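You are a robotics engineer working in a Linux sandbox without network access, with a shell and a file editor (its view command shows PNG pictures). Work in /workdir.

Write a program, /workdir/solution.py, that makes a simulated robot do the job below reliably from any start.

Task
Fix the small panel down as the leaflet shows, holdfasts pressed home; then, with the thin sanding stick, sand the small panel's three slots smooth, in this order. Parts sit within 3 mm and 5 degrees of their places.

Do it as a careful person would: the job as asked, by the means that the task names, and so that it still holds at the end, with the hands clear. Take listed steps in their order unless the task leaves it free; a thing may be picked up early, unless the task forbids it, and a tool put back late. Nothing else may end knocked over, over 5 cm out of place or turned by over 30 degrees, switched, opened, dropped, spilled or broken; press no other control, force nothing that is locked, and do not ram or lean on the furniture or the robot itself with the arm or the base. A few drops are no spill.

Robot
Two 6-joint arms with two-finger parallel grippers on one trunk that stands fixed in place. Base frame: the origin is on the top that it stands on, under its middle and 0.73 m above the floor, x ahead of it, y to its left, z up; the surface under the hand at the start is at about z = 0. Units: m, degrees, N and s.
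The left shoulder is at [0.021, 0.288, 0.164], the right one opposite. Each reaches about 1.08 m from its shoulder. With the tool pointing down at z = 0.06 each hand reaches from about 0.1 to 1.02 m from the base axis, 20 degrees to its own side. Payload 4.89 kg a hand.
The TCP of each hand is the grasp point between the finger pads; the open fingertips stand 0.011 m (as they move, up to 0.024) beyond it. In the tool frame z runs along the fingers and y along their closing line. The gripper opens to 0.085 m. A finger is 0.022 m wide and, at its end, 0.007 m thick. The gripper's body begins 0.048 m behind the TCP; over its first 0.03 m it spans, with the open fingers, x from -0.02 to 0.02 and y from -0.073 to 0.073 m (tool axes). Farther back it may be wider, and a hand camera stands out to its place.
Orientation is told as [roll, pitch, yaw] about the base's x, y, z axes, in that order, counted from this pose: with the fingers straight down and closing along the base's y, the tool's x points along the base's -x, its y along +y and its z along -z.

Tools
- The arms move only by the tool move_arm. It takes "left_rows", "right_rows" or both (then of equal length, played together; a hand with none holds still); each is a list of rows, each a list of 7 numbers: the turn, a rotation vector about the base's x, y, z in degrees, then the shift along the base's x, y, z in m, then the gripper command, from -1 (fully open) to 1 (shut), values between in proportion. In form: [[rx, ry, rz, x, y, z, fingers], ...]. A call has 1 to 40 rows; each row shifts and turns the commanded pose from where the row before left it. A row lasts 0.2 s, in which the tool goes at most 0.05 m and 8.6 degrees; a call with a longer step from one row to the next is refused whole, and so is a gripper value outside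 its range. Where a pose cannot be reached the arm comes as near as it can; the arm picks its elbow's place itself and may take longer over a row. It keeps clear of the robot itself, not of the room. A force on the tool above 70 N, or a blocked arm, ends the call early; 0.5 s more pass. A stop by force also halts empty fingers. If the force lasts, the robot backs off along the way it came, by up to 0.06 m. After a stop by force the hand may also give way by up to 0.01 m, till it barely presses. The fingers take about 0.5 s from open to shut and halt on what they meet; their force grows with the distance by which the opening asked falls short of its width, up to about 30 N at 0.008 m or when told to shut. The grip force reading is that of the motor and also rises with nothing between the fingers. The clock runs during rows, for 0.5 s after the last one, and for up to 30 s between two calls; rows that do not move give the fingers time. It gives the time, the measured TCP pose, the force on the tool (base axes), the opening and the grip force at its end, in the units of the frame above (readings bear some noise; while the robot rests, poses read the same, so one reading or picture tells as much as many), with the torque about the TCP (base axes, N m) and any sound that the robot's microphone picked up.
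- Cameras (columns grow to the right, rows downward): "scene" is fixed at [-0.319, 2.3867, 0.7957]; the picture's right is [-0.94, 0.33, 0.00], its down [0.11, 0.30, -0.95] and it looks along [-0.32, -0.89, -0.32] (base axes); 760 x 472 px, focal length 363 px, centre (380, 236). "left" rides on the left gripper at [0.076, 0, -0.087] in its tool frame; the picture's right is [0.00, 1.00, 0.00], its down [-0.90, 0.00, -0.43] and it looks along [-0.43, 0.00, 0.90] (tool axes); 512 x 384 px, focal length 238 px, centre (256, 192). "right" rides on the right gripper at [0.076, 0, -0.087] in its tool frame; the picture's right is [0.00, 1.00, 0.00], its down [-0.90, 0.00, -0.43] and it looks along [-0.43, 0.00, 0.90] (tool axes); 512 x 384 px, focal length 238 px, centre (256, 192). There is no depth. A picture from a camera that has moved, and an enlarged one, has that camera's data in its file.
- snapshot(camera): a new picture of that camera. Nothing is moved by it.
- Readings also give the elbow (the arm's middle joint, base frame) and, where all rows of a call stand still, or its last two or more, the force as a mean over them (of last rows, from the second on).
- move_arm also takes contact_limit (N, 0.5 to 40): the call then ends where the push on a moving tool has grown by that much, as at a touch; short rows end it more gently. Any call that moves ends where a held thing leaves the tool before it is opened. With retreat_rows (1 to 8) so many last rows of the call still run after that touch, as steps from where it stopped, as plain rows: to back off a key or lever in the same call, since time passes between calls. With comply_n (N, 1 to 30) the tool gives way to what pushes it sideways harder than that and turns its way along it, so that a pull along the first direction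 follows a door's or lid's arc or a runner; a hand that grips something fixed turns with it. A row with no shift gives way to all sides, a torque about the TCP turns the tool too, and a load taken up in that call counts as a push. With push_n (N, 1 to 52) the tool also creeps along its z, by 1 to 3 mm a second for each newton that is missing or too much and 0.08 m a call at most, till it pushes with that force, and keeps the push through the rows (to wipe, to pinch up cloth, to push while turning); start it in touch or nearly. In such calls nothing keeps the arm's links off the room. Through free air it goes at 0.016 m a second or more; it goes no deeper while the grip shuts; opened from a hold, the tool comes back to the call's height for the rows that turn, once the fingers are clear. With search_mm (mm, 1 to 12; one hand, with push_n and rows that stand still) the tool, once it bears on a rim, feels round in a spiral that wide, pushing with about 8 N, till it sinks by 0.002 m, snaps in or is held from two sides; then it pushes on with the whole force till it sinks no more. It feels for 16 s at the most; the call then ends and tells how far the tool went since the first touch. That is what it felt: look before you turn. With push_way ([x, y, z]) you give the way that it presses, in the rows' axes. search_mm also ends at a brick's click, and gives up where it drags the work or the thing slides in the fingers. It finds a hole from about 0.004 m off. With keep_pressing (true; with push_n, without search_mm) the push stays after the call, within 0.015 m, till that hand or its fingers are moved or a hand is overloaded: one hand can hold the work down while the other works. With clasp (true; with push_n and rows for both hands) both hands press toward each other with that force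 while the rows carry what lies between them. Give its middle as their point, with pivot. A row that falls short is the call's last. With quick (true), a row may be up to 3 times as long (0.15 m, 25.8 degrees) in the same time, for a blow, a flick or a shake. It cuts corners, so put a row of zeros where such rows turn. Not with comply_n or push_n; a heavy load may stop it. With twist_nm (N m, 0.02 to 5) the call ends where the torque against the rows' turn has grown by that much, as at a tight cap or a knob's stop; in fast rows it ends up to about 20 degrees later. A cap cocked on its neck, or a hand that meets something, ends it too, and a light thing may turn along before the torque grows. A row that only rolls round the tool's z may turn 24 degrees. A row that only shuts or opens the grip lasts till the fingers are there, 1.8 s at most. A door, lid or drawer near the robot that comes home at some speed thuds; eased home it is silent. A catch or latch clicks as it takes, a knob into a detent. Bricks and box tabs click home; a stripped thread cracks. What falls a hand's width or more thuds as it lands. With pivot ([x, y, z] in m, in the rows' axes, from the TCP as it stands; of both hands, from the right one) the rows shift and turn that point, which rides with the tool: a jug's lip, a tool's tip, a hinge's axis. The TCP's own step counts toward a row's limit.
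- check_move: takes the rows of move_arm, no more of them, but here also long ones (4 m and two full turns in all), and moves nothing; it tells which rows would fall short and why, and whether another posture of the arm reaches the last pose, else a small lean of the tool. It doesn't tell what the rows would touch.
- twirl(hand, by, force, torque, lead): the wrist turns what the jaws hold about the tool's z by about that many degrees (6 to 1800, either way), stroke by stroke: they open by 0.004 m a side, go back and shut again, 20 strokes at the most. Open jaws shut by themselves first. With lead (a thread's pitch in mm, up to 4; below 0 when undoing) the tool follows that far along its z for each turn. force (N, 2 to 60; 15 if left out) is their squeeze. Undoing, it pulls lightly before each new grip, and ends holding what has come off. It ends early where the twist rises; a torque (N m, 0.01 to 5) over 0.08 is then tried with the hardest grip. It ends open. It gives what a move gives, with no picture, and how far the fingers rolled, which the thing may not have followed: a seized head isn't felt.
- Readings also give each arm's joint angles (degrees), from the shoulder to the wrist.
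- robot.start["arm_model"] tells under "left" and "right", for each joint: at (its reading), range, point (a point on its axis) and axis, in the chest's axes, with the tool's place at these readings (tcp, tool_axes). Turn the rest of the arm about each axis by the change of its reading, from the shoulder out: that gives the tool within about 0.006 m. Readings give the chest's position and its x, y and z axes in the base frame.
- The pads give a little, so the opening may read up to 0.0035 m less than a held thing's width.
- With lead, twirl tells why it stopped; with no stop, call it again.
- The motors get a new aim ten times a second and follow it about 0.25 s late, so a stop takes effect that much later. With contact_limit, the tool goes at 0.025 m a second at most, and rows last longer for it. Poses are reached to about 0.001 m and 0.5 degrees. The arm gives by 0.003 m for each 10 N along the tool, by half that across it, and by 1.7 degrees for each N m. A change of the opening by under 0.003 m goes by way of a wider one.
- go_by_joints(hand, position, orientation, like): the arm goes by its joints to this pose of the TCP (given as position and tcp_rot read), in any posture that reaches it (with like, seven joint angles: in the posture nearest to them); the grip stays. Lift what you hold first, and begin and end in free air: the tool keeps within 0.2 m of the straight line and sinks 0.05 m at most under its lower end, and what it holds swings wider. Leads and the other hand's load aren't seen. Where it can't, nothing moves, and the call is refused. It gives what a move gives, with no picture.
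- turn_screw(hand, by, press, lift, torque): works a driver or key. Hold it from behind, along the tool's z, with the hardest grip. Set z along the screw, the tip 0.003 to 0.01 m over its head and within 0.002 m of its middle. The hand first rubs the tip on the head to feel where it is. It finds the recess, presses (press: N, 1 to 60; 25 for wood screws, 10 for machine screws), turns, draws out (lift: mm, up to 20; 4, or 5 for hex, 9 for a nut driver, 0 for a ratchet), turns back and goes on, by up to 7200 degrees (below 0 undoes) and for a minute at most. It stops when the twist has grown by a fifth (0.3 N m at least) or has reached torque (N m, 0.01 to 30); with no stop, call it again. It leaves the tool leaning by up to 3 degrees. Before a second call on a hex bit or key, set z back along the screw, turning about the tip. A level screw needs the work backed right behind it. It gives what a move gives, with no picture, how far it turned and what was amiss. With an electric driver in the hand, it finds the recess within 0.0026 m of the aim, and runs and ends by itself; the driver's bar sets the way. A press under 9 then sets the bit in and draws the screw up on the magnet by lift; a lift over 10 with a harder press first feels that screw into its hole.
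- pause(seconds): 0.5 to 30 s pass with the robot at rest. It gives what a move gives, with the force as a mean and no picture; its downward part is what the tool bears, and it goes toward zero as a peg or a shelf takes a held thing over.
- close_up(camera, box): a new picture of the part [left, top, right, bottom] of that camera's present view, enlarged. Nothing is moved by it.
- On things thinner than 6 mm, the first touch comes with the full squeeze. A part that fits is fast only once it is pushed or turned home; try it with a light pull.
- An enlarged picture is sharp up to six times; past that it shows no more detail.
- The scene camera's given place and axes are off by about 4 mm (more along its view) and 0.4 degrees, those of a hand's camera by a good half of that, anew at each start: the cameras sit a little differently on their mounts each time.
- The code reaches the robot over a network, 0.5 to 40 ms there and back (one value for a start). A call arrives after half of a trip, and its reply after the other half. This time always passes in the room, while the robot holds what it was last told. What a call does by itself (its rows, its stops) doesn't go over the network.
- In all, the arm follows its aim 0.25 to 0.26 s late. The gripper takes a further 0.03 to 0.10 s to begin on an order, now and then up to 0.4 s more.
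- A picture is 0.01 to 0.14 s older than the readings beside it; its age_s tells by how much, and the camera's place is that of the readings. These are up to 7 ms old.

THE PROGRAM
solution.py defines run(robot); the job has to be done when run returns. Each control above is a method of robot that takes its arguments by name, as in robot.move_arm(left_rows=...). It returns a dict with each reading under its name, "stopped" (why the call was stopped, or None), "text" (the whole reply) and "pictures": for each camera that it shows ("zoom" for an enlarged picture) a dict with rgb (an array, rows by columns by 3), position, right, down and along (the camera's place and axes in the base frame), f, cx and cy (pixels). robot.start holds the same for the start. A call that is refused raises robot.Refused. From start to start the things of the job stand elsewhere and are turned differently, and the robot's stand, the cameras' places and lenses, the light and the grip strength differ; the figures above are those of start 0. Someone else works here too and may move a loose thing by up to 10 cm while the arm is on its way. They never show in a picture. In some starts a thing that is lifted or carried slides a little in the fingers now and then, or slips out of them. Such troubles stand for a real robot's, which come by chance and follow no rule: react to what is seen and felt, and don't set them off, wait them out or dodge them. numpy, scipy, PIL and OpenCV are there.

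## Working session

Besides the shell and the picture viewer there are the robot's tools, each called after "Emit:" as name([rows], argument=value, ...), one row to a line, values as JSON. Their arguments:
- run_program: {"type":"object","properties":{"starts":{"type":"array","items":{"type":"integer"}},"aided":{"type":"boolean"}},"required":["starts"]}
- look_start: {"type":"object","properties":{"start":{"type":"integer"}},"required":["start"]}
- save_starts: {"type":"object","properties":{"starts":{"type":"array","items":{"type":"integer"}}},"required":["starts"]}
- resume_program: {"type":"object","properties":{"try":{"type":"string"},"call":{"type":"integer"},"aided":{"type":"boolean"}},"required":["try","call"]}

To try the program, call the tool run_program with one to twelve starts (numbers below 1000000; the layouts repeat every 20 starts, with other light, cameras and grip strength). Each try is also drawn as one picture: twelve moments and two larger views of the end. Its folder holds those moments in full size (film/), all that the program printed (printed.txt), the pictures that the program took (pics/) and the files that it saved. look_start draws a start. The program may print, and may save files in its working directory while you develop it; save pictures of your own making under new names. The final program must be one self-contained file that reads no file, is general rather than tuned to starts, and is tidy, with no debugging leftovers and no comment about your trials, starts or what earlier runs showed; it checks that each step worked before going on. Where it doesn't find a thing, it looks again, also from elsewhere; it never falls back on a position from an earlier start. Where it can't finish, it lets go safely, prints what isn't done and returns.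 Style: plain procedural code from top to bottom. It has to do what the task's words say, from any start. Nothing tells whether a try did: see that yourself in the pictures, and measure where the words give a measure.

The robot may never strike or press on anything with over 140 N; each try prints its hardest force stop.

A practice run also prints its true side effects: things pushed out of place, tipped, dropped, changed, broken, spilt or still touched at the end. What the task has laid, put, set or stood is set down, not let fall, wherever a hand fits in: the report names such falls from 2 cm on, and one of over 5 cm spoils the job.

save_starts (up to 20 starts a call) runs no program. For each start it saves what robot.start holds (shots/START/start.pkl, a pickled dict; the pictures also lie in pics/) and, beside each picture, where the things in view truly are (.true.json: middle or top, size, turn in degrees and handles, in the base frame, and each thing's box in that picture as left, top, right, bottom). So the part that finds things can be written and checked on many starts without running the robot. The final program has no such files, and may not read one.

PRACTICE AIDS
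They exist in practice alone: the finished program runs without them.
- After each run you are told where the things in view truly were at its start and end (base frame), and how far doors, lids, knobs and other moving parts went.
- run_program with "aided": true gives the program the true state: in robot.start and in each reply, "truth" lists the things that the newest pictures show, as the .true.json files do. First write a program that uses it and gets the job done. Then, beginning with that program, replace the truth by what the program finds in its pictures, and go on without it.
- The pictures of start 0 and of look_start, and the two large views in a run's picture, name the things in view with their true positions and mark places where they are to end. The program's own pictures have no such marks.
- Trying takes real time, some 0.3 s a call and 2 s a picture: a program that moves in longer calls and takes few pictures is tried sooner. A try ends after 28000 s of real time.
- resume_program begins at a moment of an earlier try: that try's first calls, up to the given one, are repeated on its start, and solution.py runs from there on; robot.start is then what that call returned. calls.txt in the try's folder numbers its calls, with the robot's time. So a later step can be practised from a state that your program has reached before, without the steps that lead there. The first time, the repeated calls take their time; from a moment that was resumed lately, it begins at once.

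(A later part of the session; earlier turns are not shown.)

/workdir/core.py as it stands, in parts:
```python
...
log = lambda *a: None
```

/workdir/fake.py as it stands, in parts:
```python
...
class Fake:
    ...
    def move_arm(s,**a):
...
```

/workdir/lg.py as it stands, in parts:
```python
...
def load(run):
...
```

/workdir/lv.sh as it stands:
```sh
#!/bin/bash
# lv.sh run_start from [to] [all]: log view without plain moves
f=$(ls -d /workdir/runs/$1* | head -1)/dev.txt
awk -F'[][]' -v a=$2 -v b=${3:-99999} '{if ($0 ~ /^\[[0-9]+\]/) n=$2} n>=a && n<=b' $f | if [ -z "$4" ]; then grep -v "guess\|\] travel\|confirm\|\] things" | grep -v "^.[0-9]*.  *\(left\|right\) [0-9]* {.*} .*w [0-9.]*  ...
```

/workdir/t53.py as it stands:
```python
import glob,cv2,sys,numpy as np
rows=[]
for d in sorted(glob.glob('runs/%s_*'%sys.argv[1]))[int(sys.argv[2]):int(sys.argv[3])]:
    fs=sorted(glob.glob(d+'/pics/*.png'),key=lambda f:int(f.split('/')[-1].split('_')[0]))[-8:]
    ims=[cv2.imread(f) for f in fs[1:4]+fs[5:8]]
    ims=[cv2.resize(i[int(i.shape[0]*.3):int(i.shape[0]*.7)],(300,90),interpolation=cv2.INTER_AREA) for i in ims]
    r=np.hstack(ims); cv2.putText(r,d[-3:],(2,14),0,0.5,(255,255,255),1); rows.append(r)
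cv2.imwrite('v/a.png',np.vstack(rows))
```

```bash
cd /workdir && echo ORIG; sed -n '300,352p' /tmp/c031.txt | tr '\n' ';'; echo; echo RERUN; ./lv.sh 033_start315 292 335 all | cut -c1-200
```

```text
ORIG
300 move_arm 1.1;301 move_arm 1.1;302 move_arm 1.1;303 check_move 0.0;304 move_arm 4.6;305 move_arm 1.1;306 move_arm 1.1;307 move_arm 1.1;308 move_arm 1.1;309 move_arm 1.5;310 move_arm 1.5;311 check_move 0.0;312 move_arm 2.5;313 move_arm 1.7;314 snapshot 0.0;315 close_up 0.1;316 check_move 0.2;317 move_arm 3.9;318 check_move 0.2;319 move_arm 6.6;320 check_move 0.0;321 move_arm 1.9;322 check_move 0.1;323 move_arm 4.2;324 move_arm 1.1;325 snapshot 0.0;326 close_up 0.0;327 check_move 0.2;328 move_arm 1.1;329 move_arm 1.1;330 snapshot 0.0;331 close_up 0.0;332 move_arm 1.3;333 move_arm 1.1;334 move_arm 1.1;335 move_arm 1.1;336 check_move 0.0;337 move_arm 1.3;338 move_arm 1.1;339 move_arm 1.1;340 move_arm 1.1;341 move_arm 1.1;342 check_move 0.0;343 move_arm 2.7;344 check_move 0.0;345 move_arm 2.0;346 move_arm 1.9;347 check_move 0.0;348 move_arm 2.5;349 close_up 0.1;350 close_up 0.0;351 move_arm 1.7;352 check_move 0.0;
RERUN
[292] left 29 {} [ 0.3539 -0.2399 0.275 ] F [ 0. 0. -0.2] w 0.0853 
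[294] in hand holdfast 2 0.89 [-1.6645, 0.4986, 1.0239], [ 0.0003, -0.0033, 0.0013]
[295] left 4 {} [ 0.354 -0.2398 0.275 ] F [ 1. -1.2 -0.1] w 0.0358 
[296] left 3 {} [ 0.3528 -0.2412 0.2742] F [ 0.5 -0.1 -0.4] w 0.0358 
[297] left 3 {} [ 0.3527 -0.2415 0.2727] F [ 0.8 0.9 -0.2] w 0.0358 
[298] left 3 {} [ 0.3527 -0.2415 0.2727] F [ 0.1 -0.6 0.4] w 0.0358 
[299] left 3 {} [ 0.3526 -0.241 0.2737] F [-0.2 -0.2 -0.3] w 0.0358 
[301] left 21 {'contact_limit': 4.0} [ 0.3525 -0.2804 0.1905] F [-0.4 -0.5 0.1] w 0.0358 
[302] left 3 {} [ 0.3527 -0.2804 0.1926] F [ 0.5 0.5 -0.3] w 0.0358 
[303] left 4 {} [ 0.3527 -0.2803 0.1926] F [-0.3 -0.2 1.2] w 0.0137 
[304] right 4 {} [ 0.3513 -0.3181 0.1541] F [ 0.1 0.3 -0.8] w 0.0499 
[306] right 10 {} [ 0.3614 -0.3978 0.1922] F [ 0. 0.2 -0.7] w 0.0499 
[307] right 4 {} [ 0.3614 -0.3978 0.1921] F [ 0.5 -0.4 0.9] w 0.0848 
[309] in hand holdfast 2 0.96 [-0.0384, -0.5532, -0.9156], [0.0004, 0.0001, 0.0003]
[310] travel right [ 0.398 -0.48 0.4001] margin 0.03 rows 15 top 0.40009695139143586 ends 0.07847882519351893 0.10405809338395784
[311] right 17 {} [ 0.3985 -0.4795 0.4012] F [-0.1 0. 0. ] w 0.0848 
[312] travel left [ 0.4129 -0.0015 0.2089] margin 0.03 rows 29 top 0.25 ends 0.09111286661389999 0.031171904841495374
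[313] left 31 {} [ 0.4133 -0.0008 0.2098] F [-0.1 0.1 -1.4] w 0.0137 
[315] left 7 {} [ 0.4129 -0.0009 0.1599] F [-0.3 0.2 -2.1] w 0.0137 
[315] watch right 0.3, -90, 55
[316] travel right [ 0.4165 -0.1979 0.1473] margin 0.03 rows 16 top 0.3852355285378798 ends 0.24216287383768775 0.07538505630836134
[317] right 18 {} [ 0.4162 -0.1992 0.1471] F [ 0.4 0.8 -0.3] w 0.0848 
[318] left 3 {} [ 0.4128 -0.001 0.1593] F [ 0.5 0.5 -1.4] w 0.0137 
[320] in hand holdfast 2 0.94 [-0.2709, -0.2624, 0.6217], [ 0.0009, 0.0001, -0.0006]
[321] left 3 {} [ 0.4125 -0.0016 0.1541] F [-0.1 0.1 -2.5] w 0.0137 
[323] in hand holdfast 2 0.95 [-0.2995, -0.1137, 0.0553], [ 0.0001, 0. , -0.0002]
[324] left 3 {} [ 0.4124 -0.0019 0.1531] F [-0.7 0.5 -2.5] w 0.0137 
[325] left 3 {} [ 0.4135 -0.0018 0.1526] F [-0.6 0.2 -2.2] w 0.0137 
[326] left 3 {} [ 0.4135 -0.0018 0.1525] F [-0.1 0.6 -1.4] w 0.0137 
[327] left 3 {} [ 0.4123 -0.001 0.1534] F [ 0.1 -0.2 -1.9] w 0.0137 
[329] left 10 {'contact_limit': 4.0} [ 0.4133 -0.0016 0.1248] F [ 6. -4.9 -5.6] w 0.0137 ['heard: snap', "stopped in row 8 left hand: contact's line, as far along as the tool got"]
[329] lowered [-0.4024, -0.2374, 0.0371], [ 0.001 , -0.001 , 0.0001]
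[330] left 4 {} [ 0.4136 -0.0018 0.1248] F [-0.3 0.3 0.1] w 0.0361 
[332] left 10 {} [ 0.412 -0.0008 0.2151] F [-0.2 -0.9 0.1] w 0.0361 
[334] check holdfast 2 0.94 [-0.2381, -0.0982, 0.0414], [ 0.001 , -0.0006, 0.0003]
[335] left 4 {} [ 0.412 -0.0008 0.215 ] F [ 0.6 -0.5 -0.3] w 0.0 
```

```bash
cd /workdir && cat > t54.py <<'E'
import pickle,sys,glob,numpy as np
# largest forces at the ends of calls, and all stops
for run in sys.argv[1:]:
    for d in sorted(glob.glob('runs/'+run+'*')):
        out=[];i=-1
        try: f=open(d+'/log.pkl','rb')
        except FileNotFoundError: continue
        while True:
            try: n,a,r=pickle.load(f)
            except Exception: break
            i+=1
            if n=='move_arm' and isinstance(r,dict):
                h='left' if 'left_rows' in a else 'right'
                F=np.linalg.norm(r[h+'_contact_force'])
                st=r['stopped']
                if F>36 or (st and 'changed by as much' not in st): out.append((i,h,round(F),{k:v for k,v in a.items() if 'rows' not in k},(st or '')[:70]))
        print(d,out)
E
python3 t54.py 033 029
```

```text
runs/033_start314 []
runs/033_start315 []
runs/033_start907352 []
runs/029_start212 [(141, 'left', 1, {}, 'stopped in row 7 (left hand): the held thing left the tool; the comman')]
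runs/029_start213 []
runs/029_start214 []
runs/029_start215 []
runs/029_start216 []
runs/029_start217 []
runs/029_start218 [(262, 'right', 2, {}, 'stopped in row 5 (right hand): the held thing left the tool; the comma')]
runs/029_start219 []
runs/029_start220 [(307, 'left', 1, {}, 'stopped in row 5 (left hand): the held thing left the tool; the comman')]
runs/029_start221 []
runs/029_start222 []
runs/029_start223 []
```

```bash
cd /workdir && cat > solution.py <<'E'
def run(robot):
    s = robot.start
    print(s.get("stopped"))
    print("\n".join(l for l in s.get("text").splitlines() if not l.startswith(("right_j", "left_j", "chest", "right_e", "left_e"))))
E
```

```text
(no output)
```

Emit:
resume_program(try="031_start315", call=346)

```text
start 315: the program ran to its end; ended at 485 s after 0 calls; force stops 0; side effects: none; picture: runs/034_start315/film.png
truly, at the start (base frame, m): bearer block middle [0.292, -0.15, 0.032], turned -60.0 degrees; bearer block middle [0.123, -0.278, 0.032], turned -92.0 degrees; small panel middle [0.344, 0.464, 0.01], turned 156.0 degrees; holdfast middle [0.453, 0.073, 0.034], turned 73.0 degrees; holdfast middle [0.459, -0.403, 0.009], turned 68.0 degrees; thin sanding stick middle [0.522, -0.129, 0.108], turned 56.0 degrees; leaflet middle [0.663, 0.14, 0.133], turned -94.0 degrees; leaflet middle [0.644, -0.725, 0.133], turned -90.0 degrees; tool stand middle [0.498, -0.201, 0.025], turned -99.0 degrees
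truly, at the end (base frame, m): bearer block middle [0.315, 0.206, 0.057], turned 90.0 degrees; bearer block middle [0.315, -0.012, 0.057], turned -90.0 degrees; small panel middle [0.316, 0.098, 0.085], turned 90.0 degrees; holdfast middle [0.394, 0.196, 0.067], turned -90.0 degrees; holdfast middle [0.394, -0.002, 0.067], turned -90.0 degrees; thin sanding stick middle [0.522, -0.129, 0.108], turned 56.0 degrees; tool stand middle [0.498, -0.201, 0.025], turned -99.0 degrees; leaflet middle [0.663, 0.14, 0.133], turned -94.0 degrees
None
clock: 484.9
left_position: [0.4101, -0.0018, 0.1354]
left_tcp_rot: [-0.5, 0.5, 0.2]
left_contact_force: [-0.1, 1.1, -0.7]
left_mean force: [0.12, -0.05, -0.25]
left_wrist_torque: [-0.01, 0.02, 0.01]
left_grip_width: 0.036
left_finger_force: 0.1
right_position: [0.41, -0.2004, 0.1383]
right_tcp_rot: [0.1, 66.4, -89.2]
right_contact_force: [-0.4, -0.3, -0.3]
right_mean force: [-0.05, -0.1, 0.1]
right_wrist_torque: [0.0, 0.02, 0.01]
right_grip_width: 0.0851
right_finger_force: 0.0
left joints allow a turn about the tool's z of: [210.0, -130.0]
```

```bash
cd /workdir && cp final_030.py solution.py; sed -n '332,372p' runs/031_start315/calls.txt | tr '\n' ';'; echo; sed -n '352,372p' /tmp/c031.txt | tr '\n' ';'; echo; ./lv.sh 033_start315 335 356 all | cut -c1-200
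```

```text
332 469.8 s move_arm;333 470.9 s move_arm;334 472.0 s move_arm;335 473.1 s move_arm;336 473.1 s check_move;337 474.4 s move_arm;338 475.5 s move_arm;339 476.6 s move_arm;340 477.7 s move_arm;341 478.8 s move_arm;342 478.8 s check_move;343 481.5 s move_arm;344 481.5 s check_move;345 483.5 s move_arm;346 485.4 s move_arm;347 485.4 s check_move;348 487.9 s move_arm;349 488.0 s close_up;350 488.0 s close_up;351 489.7 s move_arm;352 489.7 s check_move;353 491.2 s move_arm;354 492.3 s move_arm;355 493.4 s move_arm;356 494.5 s move_arm;357 494.5 s check_move;358 495.9 s move_arm;359 498.4 s move_arm;360 499.7 s move_arm;361 501.4 s move_arm;362 501.4 s check_move;363 503.9 s move_arm;364 505.6 s move_arm;365 505.6 s check_move;366 506.6 s move_arm;367 508.1 s move_arm;368 508.1 s check_move;369 510.6 s move_arm;370 510.6 s close_up;371 510.6 s close_up;372 511.1 s check_move;
352 check_move 0.0;353 move_arm 1.5;354 move_arm 1.1;355 move_arm 1.1;356 move_arm 1.1;357 check_move 0.0;358 move_arm 1.4;359 move_arm 2.5;360 move_arm 1.3;361 move_arm 1.7;362 check_move 0.0;363 move_arm 2.5;364 move_arm 1.7;365 check_move 0.0;366 move_arm 1.0;367 move_arm 1.5;368 check_move 0.0;369 move_arm 2.5;370 close_up 0.0;371 close_up 0.0;372 check_move 0.5;
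[335] left 4 {} [ 0.412 -0.0008 0.215 ] F [ 0.6 -0.5 -0.3] w 0.0 
[337] left 5 {} [ 0.417 -0.0001 0.1639] F [-0.7 -0.2 0.2] w 0.0 
[338] left 3 {} [ 0.4172 -0.0019 0.1629] F [-0.5 0.8 0.1] w 0.0 
[339] left 3 {} [ 0.417 -0.001 0.1639] F [ 0.1 -0.1 1. ] w 0.0 
[340] left 3 {} [ 0.417 -0.001 0.1639] F [ 0.2 0.2 -0.2] w 0.0 
[342] left 7 {'contact_limit': 4.0} [ 0.417 -0.0017 0.1522] F [0.5 0.1 1.4] w 0.0 ["stopped in row 5 left hand: contact's line, as far along as the tool got"]
[343] left 10 {'push_n': 30} [ 0.417 -0.0017 0.1521] F [-6.6 4.8 28.9] w 0.0 
[344] left 4 {} [ 0.4179 -0.0017 0.1625] F [ 0.6 -0.1 0.6] w 0.0 
[345] left 4 {} [ 0.4179 -0.0017 0.1625] F [0.3 0.4 0. ] w 0.0363 
[347] left 10 {'contact_limit': 6.0} [ 0.413 -0.0006 0.1243] F [-0.4 0.4 -0.7] w 0.0363 
[348] left 4 {} [ 0.4128 -0.0019 0.1245] F [-0.3 -3.6 -0.5] w 0.0142 
[350] left 4 {'contact_limit': 6.0} [ 0.4128 -0.0019 0.1245] F [ 0. -0.4 0.3] w 0.0142 ["stopped in row 2 left hand: contact's line, as far along as the tool got"]
[351] left 4 {} [ 0.4127 -0.0008 0.1246] F [0. 0.4 0.1] w 0.0362 
[353] left 10 {} [ 0.4124 -0.0021 0.215 ] F [-0.2 0.4 -0.6] w 0.0362 
[355] check holdfast 2 0.95 [ 0.2184, 0.0768, -0.2156], [-0.0001, 0.0003, 0. ]
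[355] seated [-0.0198, -0.021 , -0.1742], [ 0.0009, -0.0003, 0.0003]
[355] STEP 'sand', 
[355] grasp 'stick', 'right', [ 0.0049, 0.0046, -1. ], [0. , 0. , 0.158], 0.036 0.0184
[356] travel left [0.398 0.48 0.4001] margin 0.03 rows 15 top 0.40009695139143586 ends 0.08186189421770959 0.24171297021183985
```

```bash
cd /workdir && ./lv.sh 033_start315 104 120 all | cut -c1-200; cat > solution.py <<'E'
def run(robot):
    s = robot.start
    print(s.get("stopped"))
    print("\n".join(l for l in s.get("text").splitlines() if not l.startswith(("right", "left_j", "chest", "left_e"))))
    r = robot.move_arm(left_rows=[[0, 0, 0, 0, 0, 0, 1 - 0.036 / 0.0425]] * 4)
    print(r["stopped"])
    print("\n".join(l for l in r.get("text").splitlines() if not l.startswith(("right", "left_j", "chest", "left_e"))))
E
```

```text
[104] right 3 {} [ 0.1418 -0.2771 0.0572] F [ 0.6 -0.4 -2.1] w 0.0559 
[105] in hand block 2 0.96 [-0.065 , -0.0297, 0.0215], [-0.0013, 0.0006, -0.0006]
[106] travel right [ 0.3353 -0.0125 0.1177] margin 0.03 rows 19 top 0.22000000000000003 ends 0.012082322421120043 0.04497643137429637
[107] right 24 {} [ 0.3338 -0.0138 0.117 ] F [-0.4 1. -2.8] w 0.0559 
[108] in hand block 2 0.88 [-0.1424, 1.021 , 0.1464], [ 0.0002, -0. , -0.0005]
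[110] right 3 {} [ 0.3356 -0.0125 0.101 ] F [ 0.8 -0.3 -2. ] w 0.0559 
[111] right 3 {} [ 0.3343 -0.0119 0.1028] F [ 1. 0.1 -2.8] w 0.0559 
[112] right 3 {} [ 0.3341 -0.0128 0.1017] F [ 0.9 -0.2 -2.5] w 0.0559 
[113] right 3 {} [ 0.3349 -0.0126 0.1013] F [-0.4 0.7 -2.9] w 0.0559 
[115] right 10 {'contact_limit': 10.0} [ 0.3356 -0.0122 0.072 ] F [-0.6 0.4 0.2] w 0.0559 ["stopped in row 8 right hand: contact's line, as far along as the tool got"]
[115] lowered [-0.1091, 0.4848, 0.0032], [ 0.0009, 0.0003, -0.0014]
[116] right 7 {'push_n': 15, 'push_way': [0, 0, -1]} [ 0.3356 -0.0122 0.0719] F [-0.6 0.1 11.2] w 0.0559 
[116] pushed [-0.11 , 0.3848, 0.0031], [ 0.001 , 0.0003, -0.0015]
[117] right 4 {} [ 0.3355 -0.0122 0.072 ] F [-0.4 0.7 -1. ] w 0.0745 
[119] right 10 {} [ 0.4118 -0.0117 0.1154] F [ 0. 0. -0.1] w 0.0745 
[120] right 4 {} [ 0.4118 -0.0117 0.1154] F [0.8 0.4 0. ] w 0.0853 
```

Emit:
resume_program(try="031_start315", call=345)

```text
start 315: the program ran to its end; ended at 485 s after 1 calls; force stops 0; side effects: none; picture: runs/035_start315/film.png
truly, at the start (base frame, m): bearer block middle [0.292, -0.15, 0.032], turned -60.0 degrees; bearer block middle [0.123, -0.278, 0.032], turned -92.0 degrees; small panel middle [0.344, 0.464, 0.01], turned 156.0 degrees; holdfast middle [0.453, 0.073, 0.034], turned 73.0 degrees; holdfast middle [0.459, -0.403, 0.009], turned 68.0 degrees; thin sanding stick middle [0.522, -0.129, 0.108], turned 56.0 degrees; leaflet middle [0.663, 0.14, 0.133], turned -94.0 degrees; leaflet middle [0.644, -0.725, 0.133], turned -90.0 degrees; tool stand middle [0.498, -0.201, 0.025], turned -99.0 degrees
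truly, at the end (base frame, m): bearer block middle [0.315, 0.206, 0.057], turned 90.0 degrees; bearer block middle [0.315, -0.012, 0.057], turned -90.0 degrees; small panel middle [0.316, 0.098, 0.085], turned 90.0 degrees; holdfast middle [0.394, 0.196, 0.067], turned -90.0 degrees; holdfast middle [0.394, -0.002, 0.067], turned -90.0 degrees; thin sanding stick middle [0.522, -0.129, 0.108], turned 56.0 degrees; tool stand middle [0.498, -0.201, 0.025], turned -99.0 degrees; leaflet middle [0.663, 0.14, 0.133], turned -94.0 degrees
stopped in row 3 (left hand): the force on the tool changed by as much as was asked; the commanded pose now lies on the row's line, as far along as the tool got
clock: 483.0
left_position: [0.4101, -0.0018, 0.1355]
left_tcp_rot: [-0.5, 0.5, 0.2]
left_contact_force: [-2.0, -3.9, -2.1]
left_wrist_torque: [-0.01, 0.06, -0.06]
left_grip_width: 0.0139
left_finger_force: 30.0
left joints allow a turn about the tool's z of: [210.0, -130.0]
stopped in row 3 (left hand): the force on the tool changed by as much as was asked; the commanded pose now lies on the row's line, as far along as the tool got
None
clock: 484.9
left_position: [0.4101, -0.0018, 0.1354]
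left_tcp_rot: [-0.5, 0.5, 0.2]
left_contact_force: [0.5, 0.3, 0.3]
left_mean force: [0.02, -0.05, -0.46]
left_wrist_torque: [0.02, -0.04, -0.01]
left_grip_width: 0.036
left_finger_force: 0.2
left joints allow a turn about the tool's z of: [210.0, -130.0]
```

```bash
cd /workdir && cp final_030.py solution.py
```

```text
(no output)
```

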